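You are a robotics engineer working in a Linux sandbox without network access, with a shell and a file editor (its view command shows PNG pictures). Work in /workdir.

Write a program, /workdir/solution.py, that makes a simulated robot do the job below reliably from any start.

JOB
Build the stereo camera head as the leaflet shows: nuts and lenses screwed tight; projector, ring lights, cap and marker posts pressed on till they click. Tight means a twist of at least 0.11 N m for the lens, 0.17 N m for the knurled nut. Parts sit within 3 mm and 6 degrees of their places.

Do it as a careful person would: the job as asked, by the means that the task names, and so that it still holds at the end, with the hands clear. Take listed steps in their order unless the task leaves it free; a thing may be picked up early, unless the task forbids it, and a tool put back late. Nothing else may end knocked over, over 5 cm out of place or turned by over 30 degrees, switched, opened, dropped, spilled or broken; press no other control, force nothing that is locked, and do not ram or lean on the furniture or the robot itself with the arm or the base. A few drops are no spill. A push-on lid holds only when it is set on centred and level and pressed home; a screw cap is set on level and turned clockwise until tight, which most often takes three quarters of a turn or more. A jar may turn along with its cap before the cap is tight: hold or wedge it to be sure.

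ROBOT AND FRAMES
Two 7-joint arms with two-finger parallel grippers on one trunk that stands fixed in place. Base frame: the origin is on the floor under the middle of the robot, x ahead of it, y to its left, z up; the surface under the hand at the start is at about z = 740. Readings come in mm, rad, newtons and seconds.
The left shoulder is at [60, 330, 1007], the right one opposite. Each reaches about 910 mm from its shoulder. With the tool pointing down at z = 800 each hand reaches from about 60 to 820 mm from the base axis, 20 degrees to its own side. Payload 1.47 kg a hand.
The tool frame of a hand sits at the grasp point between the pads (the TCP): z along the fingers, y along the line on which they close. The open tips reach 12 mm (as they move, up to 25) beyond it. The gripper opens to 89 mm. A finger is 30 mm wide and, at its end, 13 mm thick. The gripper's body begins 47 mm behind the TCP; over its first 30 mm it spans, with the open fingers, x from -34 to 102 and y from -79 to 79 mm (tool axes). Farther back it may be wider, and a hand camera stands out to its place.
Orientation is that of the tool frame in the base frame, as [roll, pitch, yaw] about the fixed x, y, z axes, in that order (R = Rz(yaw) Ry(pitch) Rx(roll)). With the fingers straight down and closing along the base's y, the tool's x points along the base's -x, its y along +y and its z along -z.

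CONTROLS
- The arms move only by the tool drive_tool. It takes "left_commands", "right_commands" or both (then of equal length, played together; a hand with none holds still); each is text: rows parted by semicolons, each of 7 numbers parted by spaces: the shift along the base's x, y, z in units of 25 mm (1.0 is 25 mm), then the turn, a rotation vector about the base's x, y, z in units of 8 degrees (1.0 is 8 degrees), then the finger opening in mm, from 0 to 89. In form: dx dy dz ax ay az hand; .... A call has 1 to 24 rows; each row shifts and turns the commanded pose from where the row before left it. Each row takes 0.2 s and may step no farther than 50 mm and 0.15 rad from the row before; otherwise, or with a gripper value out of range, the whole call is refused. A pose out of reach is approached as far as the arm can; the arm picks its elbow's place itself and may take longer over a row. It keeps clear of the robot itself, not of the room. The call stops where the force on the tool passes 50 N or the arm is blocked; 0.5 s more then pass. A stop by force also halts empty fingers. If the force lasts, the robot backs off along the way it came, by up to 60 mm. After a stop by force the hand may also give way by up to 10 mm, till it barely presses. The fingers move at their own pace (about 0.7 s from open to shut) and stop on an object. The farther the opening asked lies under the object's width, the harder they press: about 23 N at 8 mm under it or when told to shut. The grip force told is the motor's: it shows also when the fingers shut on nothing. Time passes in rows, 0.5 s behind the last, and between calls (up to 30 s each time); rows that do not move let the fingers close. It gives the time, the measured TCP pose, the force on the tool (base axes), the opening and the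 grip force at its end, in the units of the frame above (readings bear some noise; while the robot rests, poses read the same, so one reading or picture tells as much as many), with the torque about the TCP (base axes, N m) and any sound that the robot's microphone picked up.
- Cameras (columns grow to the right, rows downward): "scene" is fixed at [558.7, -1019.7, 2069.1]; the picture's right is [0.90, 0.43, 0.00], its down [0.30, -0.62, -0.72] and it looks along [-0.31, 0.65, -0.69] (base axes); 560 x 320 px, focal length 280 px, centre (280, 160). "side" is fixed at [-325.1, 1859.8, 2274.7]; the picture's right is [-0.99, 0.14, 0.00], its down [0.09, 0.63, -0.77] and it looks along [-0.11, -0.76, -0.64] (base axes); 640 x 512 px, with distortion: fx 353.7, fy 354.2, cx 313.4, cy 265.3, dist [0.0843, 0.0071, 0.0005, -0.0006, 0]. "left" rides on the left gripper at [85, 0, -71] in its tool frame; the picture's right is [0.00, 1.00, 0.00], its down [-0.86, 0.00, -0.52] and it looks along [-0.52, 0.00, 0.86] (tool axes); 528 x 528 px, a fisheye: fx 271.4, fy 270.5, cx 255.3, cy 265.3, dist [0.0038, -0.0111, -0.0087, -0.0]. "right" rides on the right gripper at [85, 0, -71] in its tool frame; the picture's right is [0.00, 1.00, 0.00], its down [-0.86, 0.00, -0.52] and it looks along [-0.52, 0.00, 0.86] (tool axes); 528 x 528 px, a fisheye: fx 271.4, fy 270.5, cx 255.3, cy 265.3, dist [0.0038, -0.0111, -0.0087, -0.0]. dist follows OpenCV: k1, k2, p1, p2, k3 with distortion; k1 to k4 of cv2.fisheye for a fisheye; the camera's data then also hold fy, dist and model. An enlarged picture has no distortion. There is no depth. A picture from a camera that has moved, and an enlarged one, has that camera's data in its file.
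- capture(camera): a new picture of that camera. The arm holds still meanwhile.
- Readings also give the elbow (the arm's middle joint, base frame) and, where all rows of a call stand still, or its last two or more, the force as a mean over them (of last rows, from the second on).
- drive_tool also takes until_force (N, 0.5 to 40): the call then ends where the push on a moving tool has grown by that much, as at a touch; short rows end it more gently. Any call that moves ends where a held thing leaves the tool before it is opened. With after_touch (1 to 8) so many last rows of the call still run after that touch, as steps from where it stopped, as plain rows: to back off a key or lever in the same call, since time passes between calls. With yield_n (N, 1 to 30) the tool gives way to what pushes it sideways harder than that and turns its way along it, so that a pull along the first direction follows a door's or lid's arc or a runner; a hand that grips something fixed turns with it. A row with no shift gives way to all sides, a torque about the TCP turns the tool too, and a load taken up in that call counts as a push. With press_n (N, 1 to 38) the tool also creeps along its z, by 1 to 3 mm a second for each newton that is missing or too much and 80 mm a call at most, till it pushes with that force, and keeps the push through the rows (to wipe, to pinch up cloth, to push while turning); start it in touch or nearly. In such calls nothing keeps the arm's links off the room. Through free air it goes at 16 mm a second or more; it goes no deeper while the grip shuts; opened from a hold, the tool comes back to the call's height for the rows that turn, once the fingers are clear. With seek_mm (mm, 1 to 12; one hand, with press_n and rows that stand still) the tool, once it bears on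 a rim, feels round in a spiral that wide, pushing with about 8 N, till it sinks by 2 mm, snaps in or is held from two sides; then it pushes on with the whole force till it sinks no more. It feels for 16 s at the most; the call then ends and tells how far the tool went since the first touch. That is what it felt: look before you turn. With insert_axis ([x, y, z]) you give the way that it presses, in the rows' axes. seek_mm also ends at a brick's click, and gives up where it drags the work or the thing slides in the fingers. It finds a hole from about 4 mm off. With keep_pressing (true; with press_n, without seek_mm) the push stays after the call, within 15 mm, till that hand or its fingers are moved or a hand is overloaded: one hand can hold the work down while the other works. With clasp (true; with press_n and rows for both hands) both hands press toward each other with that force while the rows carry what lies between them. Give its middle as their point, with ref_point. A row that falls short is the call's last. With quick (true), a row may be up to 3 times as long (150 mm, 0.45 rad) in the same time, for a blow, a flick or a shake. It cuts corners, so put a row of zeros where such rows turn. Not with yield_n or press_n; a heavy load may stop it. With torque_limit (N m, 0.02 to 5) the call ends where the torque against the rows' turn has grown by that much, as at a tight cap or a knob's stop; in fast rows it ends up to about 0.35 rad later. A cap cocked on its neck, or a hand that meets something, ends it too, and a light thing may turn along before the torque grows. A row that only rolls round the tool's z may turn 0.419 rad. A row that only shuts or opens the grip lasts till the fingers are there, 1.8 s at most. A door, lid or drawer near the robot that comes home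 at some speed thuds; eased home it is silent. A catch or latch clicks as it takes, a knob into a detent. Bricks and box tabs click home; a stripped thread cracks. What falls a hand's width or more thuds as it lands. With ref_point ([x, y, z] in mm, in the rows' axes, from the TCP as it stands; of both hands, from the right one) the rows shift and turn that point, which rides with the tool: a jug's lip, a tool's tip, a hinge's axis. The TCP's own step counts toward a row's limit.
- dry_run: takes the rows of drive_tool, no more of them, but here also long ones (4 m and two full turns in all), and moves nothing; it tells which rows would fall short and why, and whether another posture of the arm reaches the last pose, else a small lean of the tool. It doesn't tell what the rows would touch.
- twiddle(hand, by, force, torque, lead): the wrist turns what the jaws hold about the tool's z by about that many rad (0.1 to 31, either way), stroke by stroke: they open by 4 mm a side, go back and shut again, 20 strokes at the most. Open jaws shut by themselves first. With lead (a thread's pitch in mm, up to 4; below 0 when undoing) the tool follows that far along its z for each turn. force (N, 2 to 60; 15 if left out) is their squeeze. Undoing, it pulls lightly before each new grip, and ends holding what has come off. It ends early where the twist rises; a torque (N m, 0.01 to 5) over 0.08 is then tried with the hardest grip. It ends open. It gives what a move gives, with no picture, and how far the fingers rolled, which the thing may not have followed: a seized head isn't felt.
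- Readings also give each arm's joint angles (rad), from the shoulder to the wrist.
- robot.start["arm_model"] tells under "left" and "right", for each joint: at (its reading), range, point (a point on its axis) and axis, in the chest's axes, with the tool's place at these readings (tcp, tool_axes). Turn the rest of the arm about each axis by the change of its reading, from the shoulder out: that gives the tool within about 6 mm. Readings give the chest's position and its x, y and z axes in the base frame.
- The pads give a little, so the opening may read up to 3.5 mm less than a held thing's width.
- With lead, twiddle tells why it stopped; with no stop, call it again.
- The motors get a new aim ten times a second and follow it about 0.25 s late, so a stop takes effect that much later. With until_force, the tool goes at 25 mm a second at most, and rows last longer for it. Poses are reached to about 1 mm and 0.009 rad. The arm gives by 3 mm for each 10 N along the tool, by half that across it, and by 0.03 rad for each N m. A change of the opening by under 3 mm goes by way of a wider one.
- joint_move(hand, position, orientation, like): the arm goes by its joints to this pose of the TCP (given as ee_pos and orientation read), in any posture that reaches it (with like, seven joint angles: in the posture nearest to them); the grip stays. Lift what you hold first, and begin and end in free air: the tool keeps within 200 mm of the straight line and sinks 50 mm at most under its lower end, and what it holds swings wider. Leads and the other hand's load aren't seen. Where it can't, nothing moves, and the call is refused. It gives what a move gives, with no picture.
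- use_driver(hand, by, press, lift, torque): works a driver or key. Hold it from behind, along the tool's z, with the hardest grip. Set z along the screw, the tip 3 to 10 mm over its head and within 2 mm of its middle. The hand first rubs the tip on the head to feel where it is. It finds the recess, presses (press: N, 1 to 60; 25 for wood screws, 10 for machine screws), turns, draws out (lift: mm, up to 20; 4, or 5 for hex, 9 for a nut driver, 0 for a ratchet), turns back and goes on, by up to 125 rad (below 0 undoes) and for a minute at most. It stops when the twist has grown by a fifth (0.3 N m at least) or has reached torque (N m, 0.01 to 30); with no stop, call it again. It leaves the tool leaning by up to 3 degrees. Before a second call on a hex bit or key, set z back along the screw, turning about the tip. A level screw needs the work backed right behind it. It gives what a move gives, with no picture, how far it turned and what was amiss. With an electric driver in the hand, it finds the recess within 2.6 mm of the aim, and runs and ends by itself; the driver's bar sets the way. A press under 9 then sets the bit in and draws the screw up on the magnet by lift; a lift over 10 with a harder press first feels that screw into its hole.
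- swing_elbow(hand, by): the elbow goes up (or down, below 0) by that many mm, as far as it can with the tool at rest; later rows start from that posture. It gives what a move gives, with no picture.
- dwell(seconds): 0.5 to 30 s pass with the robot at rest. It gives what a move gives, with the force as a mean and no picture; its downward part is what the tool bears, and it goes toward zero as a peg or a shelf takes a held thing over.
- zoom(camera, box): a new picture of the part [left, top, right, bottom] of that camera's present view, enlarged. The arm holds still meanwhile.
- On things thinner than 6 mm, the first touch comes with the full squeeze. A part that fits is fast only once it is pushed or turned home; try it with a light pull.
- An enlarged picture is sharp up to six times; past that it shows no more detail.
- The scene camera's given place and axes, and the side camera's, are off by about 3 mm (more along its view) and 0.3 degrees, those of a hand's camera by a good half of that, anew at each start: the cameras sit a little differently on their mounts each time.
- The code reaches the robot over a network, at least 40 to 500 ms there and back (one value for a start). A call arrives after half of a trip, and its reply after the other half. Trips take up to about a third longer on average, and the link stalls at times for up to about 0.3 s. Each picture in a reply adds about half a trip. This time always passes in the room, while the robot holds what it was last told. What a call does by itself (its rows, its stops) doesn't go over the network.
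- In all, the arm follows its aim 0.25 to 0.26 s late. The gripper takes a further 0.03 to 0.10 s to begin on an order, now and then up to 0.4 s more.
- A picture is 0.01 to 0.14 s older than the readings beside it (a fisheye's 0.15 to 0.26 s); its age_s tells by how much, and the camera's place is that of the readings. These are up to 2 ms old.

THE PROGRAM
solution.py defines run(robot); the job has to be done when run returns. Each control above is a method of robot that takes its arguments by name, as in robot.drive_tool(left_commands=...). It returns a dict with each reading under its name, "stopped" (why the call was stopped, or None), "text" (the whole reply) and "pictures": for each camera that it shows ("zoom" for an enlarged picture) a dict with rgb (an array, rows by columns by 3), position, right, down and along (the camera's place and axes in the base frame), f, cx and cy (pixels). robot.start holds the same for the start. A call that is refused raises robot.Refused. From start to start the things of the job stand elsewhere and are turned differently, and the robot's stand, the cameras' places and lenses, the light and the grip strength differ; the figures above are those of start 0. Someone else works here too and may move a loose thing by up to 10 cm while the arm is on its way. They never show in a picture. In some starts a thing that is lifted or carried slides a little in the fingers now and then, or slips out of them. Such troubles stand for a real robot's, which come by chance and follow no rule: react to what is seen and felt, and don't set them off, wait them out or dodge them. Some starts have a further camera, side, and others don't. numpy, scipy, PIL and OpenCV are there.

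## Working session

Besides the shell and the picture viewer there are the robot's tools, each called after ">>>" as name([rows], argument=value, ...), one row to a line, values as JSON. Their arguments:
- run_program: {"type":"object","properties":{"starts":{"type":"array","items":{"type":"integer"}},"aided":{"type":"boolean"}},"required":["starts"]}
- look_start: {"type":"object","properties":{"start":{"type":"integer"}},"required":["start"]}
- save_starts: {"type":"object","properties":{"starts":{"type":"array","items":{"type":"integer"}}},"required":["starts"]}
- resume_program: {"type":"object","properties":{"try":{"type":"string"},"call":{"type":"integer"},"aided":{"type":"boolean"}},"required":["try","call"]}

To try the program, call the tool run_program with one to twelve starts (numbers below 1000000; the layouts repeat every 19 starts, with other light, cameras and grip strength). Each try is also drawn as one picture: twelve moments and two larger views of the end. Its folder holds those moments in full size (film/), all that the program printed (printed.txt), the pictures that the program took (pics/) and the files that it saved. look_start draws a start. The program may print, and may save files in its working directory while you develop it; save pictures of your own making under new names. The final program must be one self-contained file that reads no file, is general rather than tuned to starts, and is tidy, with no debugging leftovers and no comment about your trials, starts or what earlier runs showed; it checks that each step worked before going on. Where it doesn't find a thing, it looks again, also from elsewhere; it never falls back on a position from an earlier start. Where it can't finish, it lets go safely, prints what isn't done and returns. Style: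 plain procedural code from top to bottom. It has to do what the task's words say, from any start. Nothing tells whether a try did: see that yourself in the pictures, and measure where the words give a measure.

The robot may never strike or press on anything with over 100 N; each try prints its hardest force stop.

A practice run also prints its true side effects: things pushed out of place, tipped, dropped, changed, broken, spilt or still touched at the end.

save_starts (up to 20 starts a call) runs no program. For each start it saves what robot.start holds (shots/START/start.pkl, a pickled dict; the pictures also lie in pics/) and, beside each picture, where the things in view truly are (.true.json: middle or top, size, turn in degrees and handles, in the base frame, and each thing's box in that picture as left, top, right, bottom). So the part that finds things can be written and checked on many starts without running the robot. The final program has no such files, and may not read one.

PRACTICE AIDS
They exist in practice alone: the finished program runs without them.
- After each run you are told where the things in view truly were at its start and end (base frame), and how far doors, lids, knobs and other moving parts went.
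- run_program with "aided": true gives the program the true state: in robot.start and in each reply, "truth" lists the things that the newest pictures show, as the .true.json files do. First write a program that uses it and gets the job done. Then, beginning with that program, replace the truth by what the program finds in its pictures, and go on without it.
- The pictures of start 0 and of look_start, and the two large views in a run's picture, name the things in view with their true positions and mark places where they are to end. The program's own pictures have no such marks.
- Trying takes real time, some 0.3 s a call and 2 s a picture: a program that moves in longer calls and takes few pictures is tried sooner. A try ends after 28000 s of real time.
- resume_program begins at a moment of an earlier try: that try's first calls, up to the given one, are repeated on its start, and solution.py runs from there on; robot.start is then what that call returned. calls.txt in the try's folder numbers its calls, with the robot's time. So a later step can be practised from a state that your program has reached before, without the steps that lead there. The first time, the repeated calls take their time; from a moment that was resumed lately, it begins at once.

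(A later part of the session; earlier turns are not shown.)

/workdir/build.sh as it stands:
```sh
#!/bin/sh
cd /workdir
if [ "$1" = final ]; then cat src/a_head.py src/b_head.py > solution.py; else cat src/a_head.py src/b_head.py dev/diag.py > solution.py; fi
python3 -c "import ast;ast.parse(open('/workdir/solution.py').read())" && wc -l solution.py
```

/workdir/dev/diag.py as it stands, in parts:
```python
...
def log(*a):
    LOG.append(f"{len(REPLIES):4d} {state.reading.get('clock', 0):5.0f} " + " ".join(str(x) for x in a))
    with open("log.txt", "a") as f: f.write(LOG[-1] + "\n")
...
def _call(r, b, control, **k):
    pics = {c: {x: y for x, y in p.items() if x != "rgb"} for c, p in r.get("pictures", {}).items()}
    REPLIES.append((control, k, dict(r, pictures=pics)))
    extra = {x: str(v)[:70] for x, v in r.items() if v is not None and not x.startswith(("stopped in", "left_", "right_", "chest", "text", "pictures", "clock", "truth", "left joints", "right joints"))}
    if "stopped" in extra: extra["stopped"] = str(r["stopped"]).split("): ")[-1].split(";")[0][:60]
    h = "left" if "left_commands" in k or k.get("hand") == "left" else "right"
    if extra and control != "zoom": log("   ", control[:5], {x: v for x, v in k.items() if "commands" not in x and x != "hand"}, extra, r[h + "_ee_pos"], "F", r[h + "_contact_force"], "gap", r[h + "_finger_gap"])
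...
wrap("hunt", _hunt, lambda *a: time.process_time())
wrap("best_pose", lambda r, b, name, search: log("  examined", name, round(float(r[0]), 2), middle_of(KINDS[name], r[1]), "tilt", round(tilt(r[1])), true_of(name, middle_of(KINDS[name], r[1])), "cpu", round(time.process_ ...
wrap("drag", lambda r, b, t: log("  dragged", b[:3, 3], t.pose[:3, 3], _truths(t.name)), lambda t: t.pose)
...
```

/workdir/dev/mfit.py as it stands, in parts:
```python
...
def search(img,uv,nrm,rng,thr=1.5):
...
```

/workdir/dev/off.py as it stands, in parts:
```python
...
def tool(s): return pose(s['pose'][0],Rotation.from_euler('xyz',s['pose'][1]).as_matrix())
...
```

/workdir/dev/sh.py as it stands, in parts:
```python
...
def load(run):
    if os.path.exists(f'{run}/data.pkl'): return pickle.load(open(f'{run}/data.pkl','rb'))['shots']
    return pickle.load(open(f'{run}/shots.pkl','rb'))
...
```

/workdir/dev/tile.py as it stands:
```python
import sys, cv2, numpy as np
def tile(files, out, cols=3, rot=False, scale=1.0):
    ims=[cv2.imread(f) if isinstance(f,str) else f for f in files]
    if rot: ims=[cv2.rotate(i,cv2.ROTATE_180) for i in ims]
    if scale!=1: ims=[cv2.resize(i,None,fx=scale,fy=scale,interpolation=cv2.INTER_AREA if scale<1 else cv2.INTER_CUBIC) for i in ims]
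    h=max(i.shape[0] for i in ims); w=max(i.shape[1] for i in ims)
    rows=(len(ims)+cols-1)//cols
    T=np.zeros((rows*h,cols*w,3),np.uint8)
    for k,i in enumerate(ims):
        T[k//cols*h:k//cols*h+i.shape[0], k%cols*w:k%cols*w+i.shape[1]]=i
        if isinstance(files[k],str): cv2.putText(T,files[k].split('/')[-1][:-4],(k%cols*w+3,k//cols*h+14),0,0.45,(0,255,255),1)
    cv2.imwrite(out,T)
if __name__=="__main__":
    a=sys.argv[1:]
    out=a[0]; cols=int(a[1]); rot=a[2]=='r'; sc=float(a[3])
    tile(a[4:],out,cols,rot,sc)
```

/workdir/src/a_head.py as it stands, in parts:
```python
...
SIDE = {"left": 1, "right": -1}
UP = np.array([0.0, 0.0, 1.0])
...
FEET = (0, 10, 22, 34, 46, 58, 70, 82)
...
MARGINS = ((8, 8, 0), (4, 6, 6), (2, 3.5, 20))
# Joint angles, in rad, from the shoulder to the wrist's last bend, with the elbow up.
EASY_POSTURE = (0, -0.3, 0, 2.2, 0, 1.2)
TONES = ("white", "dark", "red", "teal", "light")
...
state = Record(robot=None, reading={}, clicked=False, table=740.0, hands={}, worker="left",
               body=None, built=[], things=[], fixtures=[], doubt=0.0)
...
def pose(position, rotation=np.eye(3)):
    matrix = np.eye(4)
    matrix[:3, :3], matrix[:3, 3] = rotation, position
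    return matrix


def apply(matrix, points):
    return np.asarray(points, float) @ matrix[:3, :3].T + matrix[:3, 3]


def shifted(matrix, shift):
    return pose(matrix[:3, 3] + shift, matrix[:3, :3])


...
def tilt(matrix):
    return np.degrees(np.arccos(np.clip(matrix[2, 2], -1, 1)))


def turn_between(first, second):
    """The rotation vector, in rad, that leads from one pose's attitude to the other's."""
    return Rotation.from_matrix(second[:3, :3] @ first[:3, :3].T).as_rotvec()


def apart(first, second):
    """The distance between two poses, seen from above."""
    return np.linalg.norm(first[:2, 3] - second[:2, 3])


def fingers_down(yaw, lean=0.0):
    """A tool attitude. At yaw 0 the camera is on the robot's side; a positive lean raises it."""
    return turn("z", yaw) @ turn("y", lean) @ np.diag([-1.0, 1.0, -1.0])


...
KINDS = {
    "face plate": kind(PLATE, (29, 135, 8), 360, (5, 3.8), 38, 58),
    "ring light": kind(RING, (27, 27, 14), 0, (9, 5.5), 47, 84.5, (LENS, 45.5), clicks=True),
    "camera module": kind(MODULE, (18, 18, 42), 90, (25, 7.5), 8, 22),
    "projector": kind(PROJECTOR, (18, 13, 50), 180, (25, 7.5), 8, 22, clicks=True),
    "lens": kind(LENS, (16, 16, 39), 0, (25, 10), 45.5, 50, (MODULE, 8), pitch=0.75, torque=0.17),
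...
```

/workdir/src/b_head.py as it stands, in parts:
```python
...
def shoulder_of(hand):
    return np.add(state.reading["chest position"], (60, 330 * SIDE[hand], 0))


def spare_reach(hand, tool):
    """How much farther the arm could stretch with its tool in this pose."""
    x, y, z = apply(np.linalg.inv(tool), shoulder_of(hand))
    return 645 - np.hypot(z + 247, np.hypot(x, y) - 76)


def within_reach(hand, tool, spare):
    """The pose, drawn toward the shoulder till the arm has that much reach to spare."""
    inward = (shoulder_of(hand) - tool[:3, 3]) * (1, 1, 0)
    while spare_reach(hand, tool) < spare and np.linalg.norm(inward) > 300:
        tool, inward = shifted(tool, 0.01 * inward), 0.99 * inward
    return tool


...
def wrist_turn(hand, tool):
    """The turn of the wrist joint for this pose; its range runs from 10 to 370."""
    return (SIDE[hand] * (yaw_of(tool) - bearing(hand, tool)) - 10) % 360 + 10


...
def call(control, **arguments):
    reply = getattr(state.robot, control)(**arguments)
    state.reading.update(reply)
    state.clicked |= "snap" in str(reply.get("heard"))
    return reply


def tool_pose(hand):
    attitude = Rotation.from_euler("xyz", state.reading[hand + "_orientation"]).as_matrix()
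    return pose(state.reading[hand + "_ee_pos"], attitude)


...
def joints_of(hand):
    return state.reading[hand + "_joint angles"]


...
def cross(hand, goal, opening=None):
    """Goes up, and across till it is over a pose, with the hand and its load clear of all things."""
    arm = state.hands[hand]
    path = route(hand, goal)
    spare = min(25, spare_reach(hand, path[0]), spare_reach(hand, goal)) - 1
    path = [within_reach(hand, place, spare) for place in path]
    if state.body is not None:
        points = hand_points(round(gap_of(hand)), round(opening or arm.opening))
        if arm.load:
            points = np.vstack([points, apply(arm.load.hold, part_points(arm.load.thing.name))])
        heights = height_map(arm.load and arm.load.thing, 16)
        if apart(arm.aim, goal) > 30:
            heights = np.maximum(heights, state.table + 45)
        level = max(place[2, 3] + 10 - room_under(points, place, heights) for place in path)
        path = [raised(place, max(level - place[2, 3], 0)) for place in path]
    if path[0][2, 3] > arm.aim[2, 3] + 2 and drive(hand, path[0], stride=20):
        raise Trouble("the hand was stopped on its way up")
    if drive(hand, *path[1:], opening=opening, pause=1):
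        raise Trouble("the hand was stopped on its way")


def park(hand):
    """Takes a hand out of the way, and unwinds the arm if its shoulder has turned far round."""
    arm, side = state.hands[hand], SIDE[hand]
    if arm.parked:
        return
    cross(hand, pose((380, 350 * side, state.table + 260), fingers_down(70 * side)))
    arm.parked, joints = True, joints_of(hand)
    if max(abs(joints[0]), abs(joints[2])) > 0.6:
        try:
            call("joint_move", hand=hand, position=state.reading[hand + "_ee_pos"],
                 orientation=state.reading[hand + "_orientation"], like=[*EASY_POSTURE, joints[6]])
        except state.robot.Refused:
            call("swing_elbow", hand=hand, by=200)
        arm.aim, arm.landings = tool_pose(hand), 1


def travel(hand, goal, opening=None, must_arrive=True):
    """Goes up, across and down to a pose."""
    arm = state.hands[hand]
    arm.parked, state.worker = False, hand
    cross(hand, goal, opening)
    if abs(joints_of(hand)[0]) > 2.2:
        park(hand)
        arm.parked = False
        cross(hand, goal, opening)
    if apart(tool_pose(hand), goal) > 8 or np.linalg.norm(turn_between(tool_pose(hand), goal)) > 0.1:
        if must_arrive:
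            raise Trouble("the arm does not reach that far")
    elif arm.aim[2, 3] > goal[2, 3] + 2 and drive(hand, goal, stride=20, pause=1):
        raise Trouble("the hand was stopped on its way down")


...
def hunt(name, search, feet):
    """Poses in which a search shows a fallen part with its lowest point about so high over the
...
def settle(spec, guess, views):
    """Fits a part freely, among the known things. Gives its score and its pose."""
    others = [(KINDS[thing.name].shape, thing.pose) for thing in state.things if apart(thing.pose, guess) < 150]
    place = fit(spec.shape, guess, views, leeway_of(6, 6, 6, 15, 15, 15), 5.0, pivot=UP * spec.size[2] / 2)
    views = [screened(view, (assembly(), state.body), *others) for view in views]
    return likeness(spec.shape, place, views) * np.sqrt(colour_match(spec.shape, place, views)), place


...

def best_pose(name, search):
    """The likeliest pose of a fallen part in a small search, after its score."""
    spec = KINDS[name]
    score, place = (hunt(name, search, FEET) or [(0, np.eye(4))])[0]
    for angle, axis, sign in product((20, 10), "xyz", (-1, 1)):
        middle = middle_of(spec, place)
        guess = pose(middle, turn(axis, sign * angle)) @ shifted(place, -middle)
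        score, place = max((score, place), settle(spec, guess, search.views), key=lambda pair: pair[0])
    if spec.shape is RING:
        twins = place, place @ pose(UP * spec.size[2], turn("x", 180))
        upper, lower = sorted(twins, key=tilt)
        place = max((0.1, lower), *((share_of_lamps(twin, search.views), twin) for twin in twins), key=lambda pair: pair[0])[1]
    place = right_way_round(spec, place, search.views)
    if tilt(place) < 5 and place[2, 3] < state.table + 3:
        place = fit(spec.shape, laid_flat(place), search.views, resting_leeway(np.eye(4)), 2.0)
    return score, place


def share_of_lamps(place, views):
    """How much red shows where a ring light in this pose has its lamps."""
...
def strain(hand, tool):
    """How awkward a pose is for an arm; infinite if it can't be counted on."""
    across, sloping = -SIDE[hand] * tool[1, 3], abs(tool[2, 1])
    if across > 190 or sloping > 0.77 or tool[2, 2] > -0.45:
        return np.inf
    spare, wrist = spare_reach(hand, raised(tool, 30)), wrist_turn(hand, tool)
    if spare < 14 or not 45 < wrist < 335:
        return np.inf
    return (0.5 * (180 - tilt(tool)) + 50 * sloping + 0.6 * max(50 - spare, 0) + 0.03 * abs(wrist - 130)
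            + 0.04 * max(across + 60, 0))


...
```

```bash
cd /workdir; export OMP_NUM_THREADS=1 OPENBLAS_NUM_THREADS=1; cat dev/off.py; cat > dev/t32.py <<'E'
exec(open('/workdir/dev/off.py').read())
def bend(hand, tool):
    x, y, z = apply(np.linalg.inv(tool), shoulder_of(hand))
    along, aside = -z - 247, np.hypot(x, y) - 76
    span = np.hypot(along, aside)
    return np.degrees(np.arctan2(aside, along) - np.arccos(min((span**2 + 351**2 - 298**2) / (702 * span), 1))) - 12.7
rows=[]
for d in sorted(glob.glob('/workdir/runs/02[345]_start*')+glob.glob('/workdir/runs/019*')):
    try: start,R=pickle.load(open(d+'/replies.pkl','rb'))
    except Exception: continue
    state.reading={'chest position':[0,0,1007.]}
    for i,(c,a,r) in enumerate(R):
        for h in SIDE:
            if h+'_commands' in a and h+'_joint angles' in r:
                T=pose(r[h+'_ee_pos'],Rotation.from_euler('xyz',r[h+'_orientation']).as_matrix())
                J=r[h+'_joint angles']
                rows.append((bend(h,T),np.degrees(J[5]),np.degrees(J[4]),180-tilt(T),(np.degrees(J[6])+182-wrist_turn(h,T)+180)%360-180,int(d.split('start')[1]),i,spare_reach(h,T),r[h+'_elbow'][2]))
rows=np.array(rows)
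for lo,hi in ((-90,-10),(-10,0),(0,5),(5,10),(10,15),(15,20),(20,30),(30,50),(50,80),(80,180)):
    k=(rows[:,0]>lo)&(rows[:,0]<=hi)
    if k.any(): print((lo,hi),k.sum(),'J6',np.percentile(rows[k,1],[0,50,100]),'|J5|',np.percentile(abs(rows[k,2]),[50,95,100]),'lean',np.percentile(rows[k,3],[0,50,100]),'J7err',np.percentile(abs(rows[k,4]),[50,95,100]), sorted(set(rows[k,5].astype(int).tolist()))[:8])
k=(rows[:,3]>25)
print(len(rows[k]))
last=None
for r in rows[k]:
    if last is None or r[5]!=last[5] or abs(r[0]-last[0])>8 or r[6]-last[6]>10: print(r)
    last=r
E
python3 dev/t32.py
```

```text
import sys,pickle,time,glob; sys.path.insert(0,'/workdir/dev')
exec(open('/workdir/src/a_head.py').read()+open('/workdir/src/b_head.py').read())
from tile import tile
NAME={"stereo head body":"body","dot projector":"projector","diffuser cap":"cap","knurled nut":"nut"}
def nm(t): return NAME.get(t['name'],t['name'])
def reset():
    for h in SIDE: state.hands[h]=Record(camera_error=np.eye(4))
    state.table=740.
def tool(s): return pose(s['pose'][0],Rotation.from_euler('xyz',s['pose'][1]).as_matrix())
def mk(s): return make_view(s['hand'],s['pic'],[(shape(boxes=hand_boxes(s['gap'])[:6]),tool(s))])
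def data(r): return pickle.load(open(r+'/data.pkl','rb'))
def truths(D):
    T={}
    for t in D['start']['truth']+[t for s in D['shots'][:8] for t in s['truth']]:
        if nm(t) in KINDS: T[(nm(t),tuple(t['centre']))]=t
    return list(T.values())
def tpose(t):
    n=nm(t); return pose((t['centre'][0],t['centre'][1],748 if n=='marker post' else 740),turn('z',t['yaw']+90))
def draw(view,items,k=1):
    im=cv2.resize(np.clip(view.image[:,:,::-1],0,255).astype(np.uint8),None,fx=k,fy=k)
    for form,place in items:
        p,a,m,c=edge_misfits(view,form,place,0.7)
        for u,w in zip(project(view,p),c): cv2.circle(im,tuple(np.round(((u+.5)*k-.5)*16).astype(int)),20,(0,255,0) if w>.5 else (0,0,255),-1,cv2.LINE_AA,4)
    return im
RUNS=[f'/workdir/runs/019_start{n}' for n in (4,6,7,8,9,10,11,12,15)]
def calibrated(r):
    D=data(r); V=[mk(s) for s in D['shots']]; T=truths(D); reset()
    tb=tpose([t for t in T if nm(t)=='body'][0])
    b=fit_cameras([V[i] for i in list(range(8))+[8,9,10,12,13,14]],shifted(tb,(1,-1,0)))
    return D,V,T,b,tb
np.set_printoptions(precision=2,suppress=True,linewidth=200)
(-90, -10) 93 J6 [-94.02 -60.39  69.61] |J5| [ 21.43 175.59 176.53] lean [29.79 60.1  85.2 ] J7err [ 62.39 161.26 167.66] [114, 117, 124, 157]
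(-10, 0) 30 J6 [-65.49  -7.13  28.3 ] |J5| [ 65.09 176.53 176.53] lean [29.62 30.08 74.12] J7err [ 50.33 154.76 164.  ] [114, 117, 124, 157]
(0, 5) 10 J6 [ 0.57  3.44 12.78] |J5| [ 7.62 42.06 54.2 ] lean [29.91 30.02 35.01] J7err [ 4.01 30.91 38.76] [114, 117, 124, 126]
(5, 10) 11 J6 [ 6.7   8.31 16.5 ] |J5| [14.09 56.44 59.07] lean [29.91 30.08 35.18] J7err [ 4.84 38.54 39.55] [114, 115, 117, 122, 124, 126, 130]
(10, 15) 17 J6 [11.57 13.18 37.87] |J5| [13.81 32.52 74.6 ] lean [29.68 35.01 35.29] J7err [ 4.02 16.59 52.6 ] [114, 115, 117, 122, 124, 130]
(15, 20) 18 J6 [16.27 18.96 21.31] |J5| [16.84 26.67 34.32] lean [29.91 34.9  35.24] J7err [ 4.33 10.5  25.97] [114, 115, 117, 122, 124, 126, 130, 131]
(20, 30) 165 J6 [21.03 26.81 46.93] |J5| [ 4.98 25.1  60.68] lean [ 0.02  0.15 35.12] J7err [ 2.74 19.38 45.12] [114, 115, 116, 117, 119, 121, 122, 124]
(30, 50) 2219 J6 [-91.39  44.92  91.21] |J5| [  6.02  41.61 147.99] lean [ 0.02  0.25 33.92] J7err [  4.9   26.48 165.74] [114, 115, 116, 117, 119, 121, 122, 124]
(50, 80) 2129 J6 [-94.82  62.51 132.3 ] |J5| [ 12.78  50.43 175.5 ] lean [ 0.02  0.24 38.16] J7err [  8.79  37.4  178.35] [114, 115, 116, 117, 119, 121, 122, 124]
(80, 180) 734 J6 [-94.71  93.28 134.59] |J5| [ 14.38  41.51 175.38] lean [ 0.02  0.19 62.82] J7err [ 12.84  37.32 179.22] [114, 115, 116, 117, 119, 121, 122, 124]
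218
[  24.74   26.41   21.31   34.89   -5.46  114.     96.     46.81 1106.5 ]
[  17.33   17.3     1.38   34.9     5.74  115.     95.     95.59 1162.6 ]
[  23.86   24.69   15.13   35.12   -2.19  117.     97.     68.08 1125.2 ]
[  17.88   18.91   17.07   34.89   -4.58  122.     92.     80.28 1138.6 ]
[  20.57   21.03   13.41   34.78   -2.83  126.     94.     48.67 1115.1 ]
[   3.13    3.5    14.61   35.01   -4.61  126.    100.    120.32 1150.1 ]
[ 105.54  111.33   28.19   60.24  -30.6   130.     77.     43.37 1017.9 ]
[  48.54   81.02   77.41   29.91  -31.38  130.     85.     99.97 1152.7 ]
[  16.48   17.02   13.29   34.89   -2.77  130.    161.     83.28 1148.8 ]
[  29.46   31.     21.03   35.01   -3.31  131.    116.     24.42 1072.9 ]
[  15.12   17.02   25.32   35.01   -7.76  131.    122.     73.86 1098.5 ]
[ -67.31  -70.47   12.72   60.1   -33.01  114.     76.    408.04 1205.4 ]
[ -54.94  -57.93   17.7    60.1   -26.    114.     80.    430.21 1261.6 ]
[ -52.34  -60.39   22.98   59.99  -53.85  114.     97.    314.77 1153.6 ]
[ -44.37  -54.37   31.11   59.99  -53.73  114.    101.    326.39 1202.6 ]
[   4.79   12.78   54.2    30.2   -38.76  114.    120.    212.96 1240.9 ]
[   7.81   16.5    53.8    30.08  -37.53  114.    124.    211.74 1241.4 ]
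[  33.56   53.57   69.21   33.92  -32.75  114.    131.     66.83 1136.1 ]
[  54.43   72.59   72.82   37.82  -21.8   114.    132.     19.13 1077.7 ]
[-57.71 -74.31 -19.71  85.03 -83.45 114.   166.   301.37 927.3 ]
[-66.76 -76.38 -11.    85.03 -83.81 114.   170.   309.57 964.2 ]
[ -52.2   -53.23    9.63   59.99  -19.75  114.    189.    298.85 1210.3 ]
[ -43.28  -44.18   11.8    59.87  -16.72  114.    192.    311.32 1251.2 ]
[  -2.74   -2.52   12.49   30.02   -8.18  114.    209.    314.24 1285.3 ]
[   0.54    0.57   10.6    29.91   -6.42  114.    213.    312.   1289.7 ]
[  -4.46   -4.53  -12.49   30.08   12.18  114.    230.    336.78 1288.9 ]
[   1.4     1.38   -3.32   30.08    4.61  114.    234.    335.23 1299.7 ]
[ -66.09  -79.41  -11.     85.09  -66.26  114.    250.    312.23 1031.2 ]
[ -76.23  -76.38   -0.97   84.91  -83.39  114.    256.    310.78 1006.2 ]
[ -47.5   -57.93   26.41   59.93  -63.05  114.    281.    274.18 1124.3 ]
[ -40.39  -53.69   35.18   59.99  -64.71  114.    285.    285.26 1172.5 ]
[ -39.97  -54.37   34.32   60.1   -71.14  114.    310.    253.13 1133.2 ]
[-61.25 -87.72 -24.01  84.97 -75.93 114.   329.   396.48 972.5 ]
[-71.   -87.38 -15.81  85.09 -76.49 114.   333.   400.52 996.5 ]
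[ -72.67   61.42  175.1    80.73 -163.85  114.    350.    365.62 1291.  ]
[ -64.38   69.61  175.5    80.67 -167.62  114.    351.    357.61 1273.1 ]
[ -75.87   57.52  174.58   80.62 -167.66  114.    354.    365.5  1296.2 ]
[  -2.62   -2.18   21.2    30.08  -15.32  117.     75.    303.52 1280.6 ]
[   7.21    7.28    5.39   30.08   -2.19  117.     79.    298.53 1294.6 ]
[ -72.79  -75.29   10.49   60.1   -30.31  117.     94.    432.4  1207.9 ]
[ -58.16  -58.21    5.39   60.22   -5.76  117.     97.    457.39 1286.2 ]
[ -45.9   -48.7    16.5    60.1   -33.41  117.    124.    251.28 1185.1 ]
[ -59.04  -85.49   18.79   85.2    61.86  117.    144.    339.23 1027.2 ]
[ -71.07  -83.48    9.22   85.2    62.39  117.    147.    345.45 1076.4 ]
[   6.7     6.7     0.52   30.02    1.63  117.    167.    184.13 1231.7 ]
[-58.63 -79.7  -22.    85.2  -77.61 117.   191.   339.37 950.2 ]
[-68.55 -80.27 -13.12  85.09 -78.95 117.   195.   345.4  980.1 ]
[ -51.17  -54.37  -18.22   59.99   34.87  117.    213.    357.73 1239.1 ]
[ -43.39  -46.01  -19.82   59.93   30.08  117.    217.    365.44 1272.8 ]
[ -65.71  -83.08  -14.32   85.03  -68.49  117.    234.    342.52 1015.5 ]
[-57.14 -82.79 -21.6   84.91 -66.86 117.   235.   334.52 985.  ]
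[ -68.39  -82.22  -11.92   84.91  -68.15  117.    238.    341.67 1027.1 ]
[ -63.08  -70.02  -19.6    59.82   49.36  117.    255.    410.19 1187.1 ]
[ -54.01  -61.31  -25.5    59.99   45.83  117.    259.    423.22 1231.4 ]
[   0.7     1.49  -27.22   29.91   21.32  124.     80.    456.34 1299.1 ]
[  15.65   19.02  -34.32   29.91   25.97  124.     84.    440.11 1272.9 ]
[ -11.8    -2.12  110.01   29.79  -90.74  124.    100.    465.46 1300.1 ]
[   6.85   15.93   59.07   29.91  -39.55  124.    103.    456.35 1276.9 ]
[ -72.43  -80.9    17.42   59.7   -56.83  124.    119.    445.26 1127.3 ]
[ -56.38  -72.08   33.     60.1   -57.26  124.    122.    469.09 1180.1 ]
[ -86.5    34.89  175.5    59.19 -158.91  124.    158.    492.02 1294.1 ]
[ -61.06   18.68  161.57   59.07 -138.86  124.    161.    530.78 1268.2 ]
[ -78.13  -83.19   13.12   59.82  -46.05  124.    179.    469.47 1162.6 ]
[ -60.26  -59.87   -0.8    60.33    3.29  124.    185.    498.19 1296.8 ]
[  -7.88   -6.88  -62.51   29.97   52.27  124.    200.    425.3  1306.5 ]
[   6.17   10.03  -42.91   29.97   33.15  124.    204.    416.93 1297.1 ]
[ -73.26  -73.63   -3.5    59.7     9.81  124.    221.    441.13 1244.7 ]
[ -58.03  -58.1    -0.8    59.7     3.67  124.    225.    466.54 1293.2 ]
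[  -7.24   -6.82   35.12   29.91  -26.03  124.    244.    393.26 1301.2 ]
[   6.44    6.88   14.09   30.02   -8.47  124.    247.    384.61 1303.6 ]
[ -59.44  -94.02  -23.49   84.91  -61.44  124.    264.    406.06 1019.1 ]
[ -74.29  -92.19  -12.72   84.8   -61.49  124.    267.    414.23 1068.6 ]
[ -84.75   39.82 -174.98   78.38   60.38  124.    283.    465.55  868.1 ]
[  -3.32   28.3   -90.3    29.68   63.97  124.    303.    470.44 1239.2 ]
[  11.42   37.87  -74.6    29.68   52.6   124.    307.    459.29 1209.9 ]
[   3.73    3.9     7.51   30.02   -3.37  124.    324.    422.81 1300.9 ]
[  17.86   17.99    6.47   30.02   -2.51  124.    328.    403.78 1289.1 ]
[ -10.81  -11.29 -176.53   52.32  163.73  157.     97.    350.3  1161.3 ]
[ -33.6     6.88 -175.9    55.65  153.29  157.    169.    368.13 1167.8 ]
[  83.37  100.5   -49.62   37.41   26.16  157.    177.     82.37 1139.4 ]
```

```bash
cd /workdir; export OMP_NUM_THREADS=1 OPENBLAS_NUM_THREADS=1; cat > dev/t33.py <<'E'
exec(open('/workdir/dev/off.py').read())
def bend(hand, tool):
    x, y, z = apply(np.linalg.inv(tool), shoulder_of(hand))
    along, aside = -z - 247, np.hypot(x, y) - 76
    span = np.hypot(along, aside)
    return np.degrees(np.arctan2(aside, along) - np.arccos(min((span**2 + 351**2 - 298**2) / (702 * span), 1))) - 12.7
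def wt2(hand, tool):
    x, y, z = apply(np.linalg.inv(tool), shoulder_of(hand))
    return (SIDE[hand]*np.degrees(np.arctan2(y,x))-10)%360+10
def wt3(hand,tool):
    z=tool[:3,2]; w=apply(tool,(0,0,-247))-shoulder_of(hand); f=w
    for _ in range(4):
        n=f-(f@z)*z; n/=np.linalg.norm(n); W=w-76*n; D=np.linalg.norm(W)
        a=np.arccos(min((D**2+351**2-298**2)/(702*D),1))+np.radians(12.7)-np.arcsin(W[2]/D)
        f=np.r_[W[:2]/np.linalg.norm(W[:2])*np.cos(a),-np.sin(a)]
    x,y,_=-f@tool[:3,:3]
    return (SIDE[hand]*np.degrees(np.arctan2(y,x))-10)%360+10
rows=[]
for d in sorted(glob.glob('/workdir/runs/02[345]_start*')+glob.glob('/workdir/runs/019*')):
    try: start,R=pickle.load(open(d+'/replies.pkl','rb'))
    except Exception: continue
    state.reading={'chest position':[0,0,1007.]}
    for i,(c,a,r) in enumerate(R):
        for h in SIDE:
            if h+'_commands' in a and h+'_joint angles' in r:
                T=pose(r[h+'_ee_pos'],Rotation.from_euler('xyz',r[h+'_orientation']).as_matrix())
                J=r[h+'_joint angles']
                if bend(h,T)>15 and abs(J[4])<2.3 and J[5]>0:
                    rows.append((180-tilt(T),*[(np.degrees(J[6])+182-f(h,T)+180)%360-180 for f in (wrist_turn,wt2,wt3)],int(d.split('start')[1]),i,np.degrees(J[4]),J[0],J[2]))
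rows=np.array(rows)
for lo,hi in ((-1,3),(3,20),(20,90)):
    k=(rows[:,0]>lo)&(rows[:,0]<=hi)
    print(lo,hi,k.sum(),[np.percentile(rows[k,j],[0,2,50,98,100]).round() for j in (1,2,3)])
k=rows[:,0]>12; last=None
for r in rows[k]:
    if last is None or r[4]!=last[4] or abs(r[1]-last[1])>8 or r[5]-last[5]>10: print(r)
    last=r
E
python3 dev/t33.py; cat dev/t30.py; cat dev/t12.py
```

```text
-1 3 4831 [array([-58., -29.,   2.,  40.,  71.]), array([-58., -28.,   2.,  40.,  71.]), array([-58., -29.,   2.,  40.,  71.])]
3 20 256 [array([-21., -19.,  -2.,  20.,  44.]), array([-21., -19.,  -2.,  18.,  46.]), array([-23., -19.,   2.,  23.,  42.])]
20 90 110 [array([-35., -34.,  -8.,  26.,  27.]), array([-34., -33.,  -9.,  32.,  32.]), array([-41., -36.,  -8.,  20.,  26.])]
[ 34.89  -5.46  -9.65 -26.14 114.    96.    21.31   0.82  -0.59]
[ 22.   -10.42 -11.07   9.38 114.   115.    19.31   0.27   0.32]
[ 34.9    5.74   1.13 -24.59 115.    95.     1.38   0.8   -0.48]
[ 13.07 -15.53 -15.51 -15.89 115.   281.    34.61   0.42  -0.62]
[ 35.12  -2.19  -7.07 -29.55 117.    97.    15.13   0.84  -0.64]
[ 13.81  -5.65  -5.76  -0.26 117.   224.    15.58   0.16  -0.08]
[ 21.43 -13.59 -13.25 -11.23 121.   288.    32.6    0.38  -0.43]
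[ 34.89  -4.58  -8.95 -31.62 122.    92.    17.07   0.75  -0.55]
[ 34.78  -2.83  -5.85 -18.76 126.    94.    13.41   0.7   -0.37]
[ 60.24 -30.6  -16.63 -35.46 130.    77.    28.19   0.86  -1.36]
[ 34.89  -2.77  -6.65 -27.9  130.   161.    13.29   0.72  -0.47]
[ 14.04  -3.75  -3.8   -6.78 131.    76.    11.29   0.38  -0.29]
[ 21.2  -11.1  -11.41 -13.75 131.    95.    31.11   0.52  -0.56]
[ 22.   -18.41 -19.96   0.01 131.   104.    33.69   0.37  -0.1 ]
[ 35.01  -3.31  -7.98 -21.49 131.   116.    21.03   0.76  -0.61]
[ 33.92 -32.75 -28.78  -6.79 114.   131.    69.21  -2.49   2.6 ]
[ 37.82 -21.8  -19.46  -4.06 114.   132.    72.82  -2.62   2.56]
[ 14.1  -10.07 -10.15  -4.21 117.   116.    24.58   0.26  -0.24]
[ 29.91  25.97  25.94  25.83 124.    84.   -34.32  -2.17   2.71]
[ 19.88 -13.71 -13.96   6.96 124.   138.    23.2    0.23   0.21]
[ 30.02  -2.51  -2.58  -2.39 124.   328.     6.47   0.58   0.09]
[ 37.41  26.16  31.78  19.29 157.   177.   -49.62  -0.34   0.84]
exec(open('/workdir/dev/off.py').read())
import multiprocessing as mp
L=pickle.load(open('/workdir/dev/layouts.pkl','rb'))
def scene(n):
    reset(); state.reading={'chest position':[0,0,1007.]}; state.built=[]
    state.body=tpose([t for t in L[n] if nm(t)=='body'][0])
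    state.things=[Record(name=nm(t),pose=tpose(t)) for t in L[n] if nm(t) in KINDS and nm(t)!='body']
    state.fixtures=[(RACK,pose(t.pose[:3,3])) for t in state.things if t.name=='marker post']
    state.fixtures.append((LEAFLET,{18:pose((706,-148,740),turn('z',-2)),1:pose((769,-86,740),turn('z',2))}.get(n,pose((900,0,740)))))
def job(a):
    n,name,ang,yaw=a
    scene(n); spec=KINDS[name]
    for nm_,spot in STEPS:
        if nm_==name: break
        state.things.remove([t for t in state.things if t.name==nm_][0]) if 0 else forget(known(nm_)[0]); state.built.append((nm_,spot))
    th=known(name)[0]; t0=time.time()
    at=th.pose[:3,3]*(1,1,0)
    if name=='marker post': at=free_spots(Record(name='ring light'))[-1][:3,3]*(1,1,0)
    P=pose(at,turn('z',yaw)@turn('y',ang)); th.pose=raised(P,740-lowest_point(spec.shape,P))
    out=[]
    for k in range(3):
        direct=plan_move([th],[seat_of(name,spot)]) if tilt(th.pose)<25 or name=='marker post' else None
        if direct: out.append(f"direct c{direct.cost:.0f} {direct.grip.family[1:]}"); break
        p=plan_move([th],free_spots(th))
        if not p: out.append('NONE'); break
        out.append(f"{p.hand[0]} c{p.cost:.0f} {tuple(map(float,p.grip.family[1:]))} pick{180-tilt(th.pose@p.grip.pose):.0f} put{180-tilt(p.target@p.grip.pose):.0f} ->t{tilt(p.target):.0f}")
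        th.pose=p.target if tilt(p.target)>60 else laid_flat(p.target)
    return f"{a} {time.time()-t0:.0f}s "+' | '.join(out)
if __name__=='__main__':
    A=[(n,name,ang,yaw) for name in (sys.argv[1:] or KINDS) if name!='face plate' for ang in ((88,) if name=='marker post' else (90,180)) for n,yaw in ((3,40),(10,200))]
    with mp.Pool(2) as P:
        for r in P.imap(job,A): print(r,flush=True)
exec(open('/workdir/dev/off.py').read())
import multiprocessing as mp
L=pickle.load(open('/workdir/dev/layouts.pkl','rb'))
def job(n):
    reset(); state.reading={'chest position':[0,0,1007.]}; state.built=[]; out=[]
    state.body=tpose([t for t in L[n] if nm(t)=='body'][0])
    state.things=[Record(name=nm(t),pose=tpose(t)) for t in L[n] if nm(t) in KINDS and nm(t)!='body']
    state.fixtures=[(RACK,pose(t.pose[:3,3])) for t in state.things if t.name=='marker post']
    t0=time.time()
    for name,spot in STEPS:
        th=[t for t in state.things if t.name==name]; p=plan_move(th,[seat_of(name,spot)])
        if p is None:
            q=plan_move(th,free_spots(th[0])) if name!='face plate' else None
            out.append(f"{name}:NONE relay {q and round(q.cost)}"); t=th[0]
        else:
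            t=p.thing
            if p.cost>45 or p.grip.lean or p.grip.offset or p.opening-p.grip.width<12: out.append(f"{name}:{p.hand[0]} c{p.cost:.0f} {p.grip.family[1:]} op{p.opening-p.grip.width:.0f}/{p.release-p.grip.width:.0f} sp{spare_reach(p.hand,t.pose@p.grip.pose):.0f}")
        state.things=[x for x in state.things if x is not t]; state.built.append((name,spot))
    return f"{n} {time.time()-t0:.0f}s "+' | '.join(out)
with mp.Pool(2) as P: print('\n'.join(P.map(job,range(19))))
```

```bash
cd /workdir; export OMP_NUM_THREADS=1 OPENBLAS_NUM_THREADS=1; cp src/a_head.py dev/a_v4.py; cp src/b_head.py dev/b_v4.py; python3 - <<'E'
import re
def sub(path, old, new):
    s=open(path).read(); assert s.count(old)==1,(s.count(old),old); open(path,'w').write(s.replace(old,new))
A,B='src/a_head.py','src/b_head.py'
sub(A,'''# Joint angles, in rad, from the shoulder to the wrist's last bend, with the elbow up.
EASY_POSTURE = (0, -0.3, 0, 2.2, 0, 1.2)''','''# The joint angles, in rad, of a parked arm with its elbow up.
EASY_POSTURE = [0, -0.5, 0, 2.4, 0, 1.25, -2.0]''')
sub(B,'''def spare_reach(hand, tool):
    """How much farther the arm could stretch with its tool in this pose."""
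    x, y, z = apply(np.linalg.inv(tool), shoulder_of(hand))
    return 645 - np.hypot(z + 247, np.hypot(x, y) - 76)


def within_reach(hand, tool, spare):
    """The pose, drawn toward the shoulder till the arm has that much reach to spare."""
    inward = (shoulder_of(hand) - tool[:3, 3]) * (1, 1, 0)
    while spare_reach(hand, tool) < spare and np.linalg.norm(inward) > 300:
        tool, inward = shifted(tool, 0.01 * inward), 0.99 * inward
    return tool
''','''def arm_span(hand, tool):
    """The way from the shoulder to the wrist: its part along the tool and its part across it."""
    x, y, z = (shoulder_of(hand) - tool[:3, 3]) @ tool[:3, :3]
    return -z - 247, np.hypot(x, y) - 76


def spare_reach(hand, tool):
    """How much farther the arm could stretch with its tool in this pose."""
    return 645 - np.hypot(*arm_span(hand, tool))


def wrist_bend(hand, tool):
    """The angle between forearm and tool. Where it nears zero, the wrist flips over."""
    along, across = arm_span(hand, tool)
    span = np.hypot(along, across)
    at_wrist = np.arccos(min((span ** 2 + 351 ** 2 - 298 ** 2) / (2 * 351 * span), 1))
    return np.degrees(np.arctan2(across, along) - at_wrist) - 12.7


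def within_reach(hand, tool, spare, bend=0.0):
    """The pose, stood more upright till the wrist has that much bend, and drawn toward
    the shoulder till the arm has that much reach to spare."""
    while wrist_bend(hand, tool) < bend and tool[2, 2] > -0.99:
        tool = pose(tool[:3, 3], Rotation.from_rotvec(0.05 * np.cross(UP, tool[:3, 2])).as_matrix() @ tool[:3, :3])
    inward = (shoulder_of(hand) - tool[:3, 3]) * (1, 1, 0)
    while spare_reach(hand, tool) < spare and np.linalg.norm(inward) > 300:
        tool, inward = shifted(tool, 0.01 * inward), 0.99 * inward
    return tool
''')
sub(B,'''    path = [within_reach(hand, place, spare) for place in path]
''','''    bend = min(15, wrist_bend(hand, path[0]), wrist_bend(hand, goal)) - 1
    path = [within_reach(hand, place, spare, bend) for place in path]
''')
sub(B,'''def park(hand):
    """Takes a hand out of the way, and unwinds the arm if its shoulder has turned far round."""
    arm, side = state.hands[hand], SIDE[hand]
    if arm.parked:
        return
    cross(hand, pose((380, 350 * side, state.table + 260), fingers_down(70 * side)))
    arm.parked, joints = True, joints_of(hand)
    if max(abs(joints[0]), abs(joints[2])) > 0.6:
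        try:
            call("joint_move", hand=hand, position=state.reading[hand + "_ee_pos"],
                 orientation=state.reading[hand + "_orientation"], like=[*EASY_POSTURE, joints[6]])
        except''','''def is_over(hand, goal):
    return apart(tool_pose(hand), goal) < 8 and np.linalg.norm(turn_between(tool_pose(hand), goal)) < 0.1


def winding(hand):
    """How far, in rad, the shoulder, the upper arm or the forearm has turned about its length."""
    return np.abs(joints_of(hand)[0:5:2]).max()


def park(hand):
    """Takes a hand out of the way, and unwinds the arm if it has turned far round."""
    arm, side = state.hands[hand], SIDE[hand]
    if arm.parked:
        return
    rest = pose((380, 350 * side, state.table + 260), fingers_down(70 * side))
    cross(hand, rest)
    arm.parked = True
    if winding(hand) > 0.6 or not is_over(hand, rest):
        try:
            call("joint_move", hand=hand, position=rest[:3, 3].tolist(), like=EASY_POSTURE,
                 orientation=Rotation.from_matrix(rest[:3, :3]).as_euler("xyz").tolist())
        except''')
sub(B,'''    if abs(joints_of(hand)[0]) > 2.2:
        park(hand)
        arm.parked = False
        cross(hand, goal, opening)
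    if apart(tool_pose(hand), goal) > 8 or np.linalg.norm(turn_between(tool_pose(hand), goal)) > 0.1:
        if must_arrive:''','''    if winding(hand) > 2.2 or must_arrive and not is_over(hand, goal):
        park(hand)
        arm.parked = False
        cross(hand, goal, opening)
    if not is_over(hand, goal):
        if must_arrive:''')
sub(B,'''    if spare < 14 or not 45 < wrist < 335:
        return np.inf''','''    if spare < 14 or not 45 < wrist < 335 or wrist_bend(hand, tool) < 12:
        return np.inf''')
sub(B,'''def best_pose(name, search):
    """The likeliest pose of a fallen part in a small search, after its score."""
    spec = KINDS[name]
    score, place = (hunt(name, search, FEET) or [(0, np.eye(4))])[0]
''','''def best_pose(name, search, guess):
    """The likeliest pose of a part, fallen or not, in a small search, after its score."""
    spec = KINDS[name]
    score, place = settle(spec, guess, search.views)
    if score < 0.8:
        score, place = max([(score, place), *hunt(name, search, FEET)], key=lambda pair: pair[0])
''')
sub(B,'best_pose(name, search)\n    if score > 0.52','best_pose(name, search, place)\n    if score > 0.52')
sub(B,'''        place = max((0.1, lower), *((share_of_lamps(twin, search.views), twin) for twin in twins), key=lambda pair: pair[0])[1]
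''','''        lit = [(share_of_lamps(twin, search.views), twin) for twin in twins]
        place = max((0.1, max(twins, key=tilt)), *lit, key=lambda pair: pair[0])[1]
''')
sub(B,'''        upper, lower = sorted(twins, key=tilt)
''','')
D='dev/diag.py'
sub(D,'("stopped in", "left_",','("stopped in", "hardest", "stops so", "left_",')
sub(D,'lambda r, b, name, search: log("  examined"','lambda r, b, name, search, guess: log("  examined"')
E
./build.sh; sed -i 's/^def bend/def _bend/; ' dev/t32.py; time python3 dev/t12.py | cut -c1-330; time python3 dev/t30.py
```

```text
1722 solution.py
0 14s face plate:l c69 (38, 20, 1) op16/16 sp19 | nut:l c24 (7, 0, 1) op16/16 sp188 | nut:r c16 (7, 0, 1) op16/16 sp170 | ring light:r c12 (7, 0, 1) op16/16 sp53
1 12s nut:l c20 (7, 0, 1) op16/16 sp45
2 10s 
3 18s face plate:l c34 (0, -40, 1) op16/16 sp18 | nut:l c13 (7, 0, 1) op16/16 sp72 | lens:r c21 (14, 0, 1) op16/16 sp58 | cap:r c31 (7, 0, 1) op16/7 sp52 | ring light:r c14 (7, 0, 1) op16/16 sp262
4 14s nut:l c17 (7, 0, 1) op16/16 sp115
5 16s nut:l c52 (14, -7, 0.65) op16/12 sp121
6 11s 
7 12s nut:l c16 (-7, 0, 1) op12/16 sp283
8 14s face plate:r c34 (0, -40, 1) op16/16 sp22
9 10s camera module:r c29 (14, 0, 0.65) op16/16 sp57 | nut:r c17 (7, 0, 1) op16/16 sp374
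10 11s 
11 11s face plate:l c8 (0, -20, 1) op16/16 sp51
12 12s face plate:l c59 (-30, -20, 1) op16/16 sp27 | nut:r c17 (7, 0, 1) op16/16 sp239
13 12s cap:r c32 (7, 0, 1) op16/7 sp54
14 14s face plate:r c56 (22, 20, 1) op16/16 sp15 | lens:l c19 (7, 0, 1) op16/16 sp43
15 13s nut:r c17 (7, 0, 1) op16/16 sp176 | lens:r c14 (7, 0, 1) op16/16 sp55
16 12s face plate:r c34 (0, -40, 1) op16/16 sp19 | nut:l c24 (7, 0, 1) op16/16 sp169 | nut:r c16 (7, 0, 1) op16/16 sp239
17 13s camera module:l c27 (14, 0, 0.65) op16/16 sp62 | face plate:NONE relay None | nut:l c13 (7, 0, 1) op16/16 sp256 | lens:r c14 (7, 0, 1) op16/16 sp114
18 11s nut:r c18 (-7, 0, 1) op12/16 sp288
(3, 'ring light', 90, 40) 16s l c71 (75.0, 0.0, 1.0) pick15 put56 ->t19 | direct c2 (0, 0, 1)
(10, 'ring light', 90, 200) 14s l c74 (-82.5, 0.0, 1.0) pick8 put45 ->t38 | direct c6 (0, 0, 1)
(3, 'ring light', 180, 40) 24s l c218 (-127.5, 11.0, 1.0) pick52 put37 ->t90 | r c58 (67.5, 0.0, 1.0) pick23 put49 ->t19 | direct c2 (0, 0, 1)
(10, 'ring light', 180, 200) 34s l c211 (142.5, -11.0, 1.0) pick38 put53 ->t90 | l c73 (82.5, 0.0, 1.0) pick8 put45 ->t38 | direct c6 (0, 0, 1)
(3, 'camera module', 90, 40) 5s l c76 (60.0, 0.0, 0.65) pick30 put60 ->t0 | direct c4 (0, 0, 1)
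(10, 'camera module', 90, 200) 13s l c160 (-90.0, 0.0, 1.0) pick0 put0 ->t90 | r c46 (52.5, 0.0, 1.0) pick37 put52 ->t0 | direct c1 (0, 0, 1)
(3, 'camera module', 180, 40) 16s l c197 (150.0, 0.0, 1.0) pick30 put60 ->t90 | l c76 (67.5, -11.0, 1.0) pick23 put57 ->t10 | direct c4 (0, 0, 1)
(10, 'camera module', 180, 200) 14s l c203 (150.0, 0.0, 1.0) pick30 put60 ->t90 | r c46 (-37.5, 0.0, 1.0) pick53 put38 ->t0 | direct c1 (0, 0, 1)
(3, 'projector', 90, 40) 3s l c59 (52.5, 0.0, 1.0) pick37 put52 ->t0 | direct c6 (0, 0, 1)
(10, 'projector', 90, 200) 6s l c56 (52.5, 0.0, 1.0) pick38 put52 ->t0 | direct c5 (0, 0, 1)
(3, 'projector', 180, 40) 20s l c207 (135.0, 0.0, 1.0) pick45 put45 ->t90 | r c48 (-45.0, 0.0, 1.0) pick45 put45 ->t0 | direct c5 (0, 0, 1)
(10, 'projector', 180, 200) 34s l c205 (135.0, 0.0, 1.0) pick45 put45 ->t90 | l c47 (60.0, 0.0, 1.0) pick30 put60 ->t0 | direct c5 (0, 0, 1)
(3, 'lens', 90, 40) 14s l c56 (52.5, 0.0, 0.65) pick37 put52 ->t0 | direct c18 (14, 0, 1)
(10, 'lens', 90, 200) 18s l c64 (-30.0, 0.0, 0.3) pick60 put30 ->t0 | direct c6 (0, 0, 1)
(3, 'lens', 180, 40) 33s l c206 (142.5, 6.0, 1.0) pick38 put52 ->t90 | r c63 (-37.5, 6.0, 1.0) pick52 put37 ->t0 | direct c2 (0, 0, 1)
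(10, 'lens', 180, 200) 57s l c204 (-120.0, 0.0, 0.65) pick60 put30 ->t90 | l c56 (-37.5, 6.0, 1.0) pick52 put37 ->t0 | direct c6 (0, 0, 1)
(3, 'marker post', 88, 40) 13s r c166 (90.0, 0.0, 0.65) pick2 put0 ->t90 | direct c113 (np.float64(-60.0), 11, 0.3)
(10, 'marker post', 88, 200) 13s r c160 (-90.0, 0.0, 0.65) pick2 put0 ->t90 | direct c71 (np.float64(-52.5), 6, 0.3)
(3, 'cap', 90, 40) 10s r c108 (90.0, 0.0, 0.3) pick0 put57 ->t33 | direct c25 (0, 0, 1)
(10, 'cap', 90, 200) 46s r c153 (-90.0, 0.0, 1.0) pick0 put0 ->t90 | r c68 (-30.0, 6.0, 1.0) pick60 put13 ->t17 | direct c23 (0, 0, 1)
(3, 'cap', 180, 40) 35s r c259 (-120.0, 11.0, 0.65) pick60 put30 ->t90 | l c76 (60.0, 6.0, 1.0) pick30 put43 ->t17 | direct c21 (0, 0, 1)
(10, 'cap', 180, 200) 57s r c263 (-120.0, 11.0, 0.65) pick60 put30 ->t90 | l c61 (-37.5, 0.0, 1.0) pick52 put21 ->t17 | direct c23 (0, 0, 1)
(3, 'nut', 90, 40) 8s l c107 (90.0, 6.0, 1.0) pick0 put62 ->t28 | direct c0 (0, 0, 1)
(10, 'nut', 90, 200) 30s l c69 (75.0, 6.0, 1.0) pick15 put61 ->t14 | direct c7 (0, 0, 1)
(3, 'nut', 180, 40) 27s l c254 (-120.0, 6.0, 0.65) pick60 put30 ->t90 | l c97 (90.0, 6.0, 1.0) pick0 put62 ->t28 | direct c0 (0, 0, 1)
(10, 'nut', 180, 200) 61s l c251 (150.0, 0.0, 0.3) pick30 put60 ->t90 | l c62 (60.0, 6.0, 0.65) pick30 put60 ->t0 | direct c7 (0, 0, 1)
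real	2m2.195s
user	3m56.709s
sys	0m1.774s

real	5m34.189s
user	10m16.311s
sys	0m1.574s
```

```bash
cd /workdir; ./build.sh; cat dev/exp2.py >> solution.py; python3 -c "import ast;ast.parse(open('/workdir/solution.py').read())"
```

```text
1722 solution.py
```

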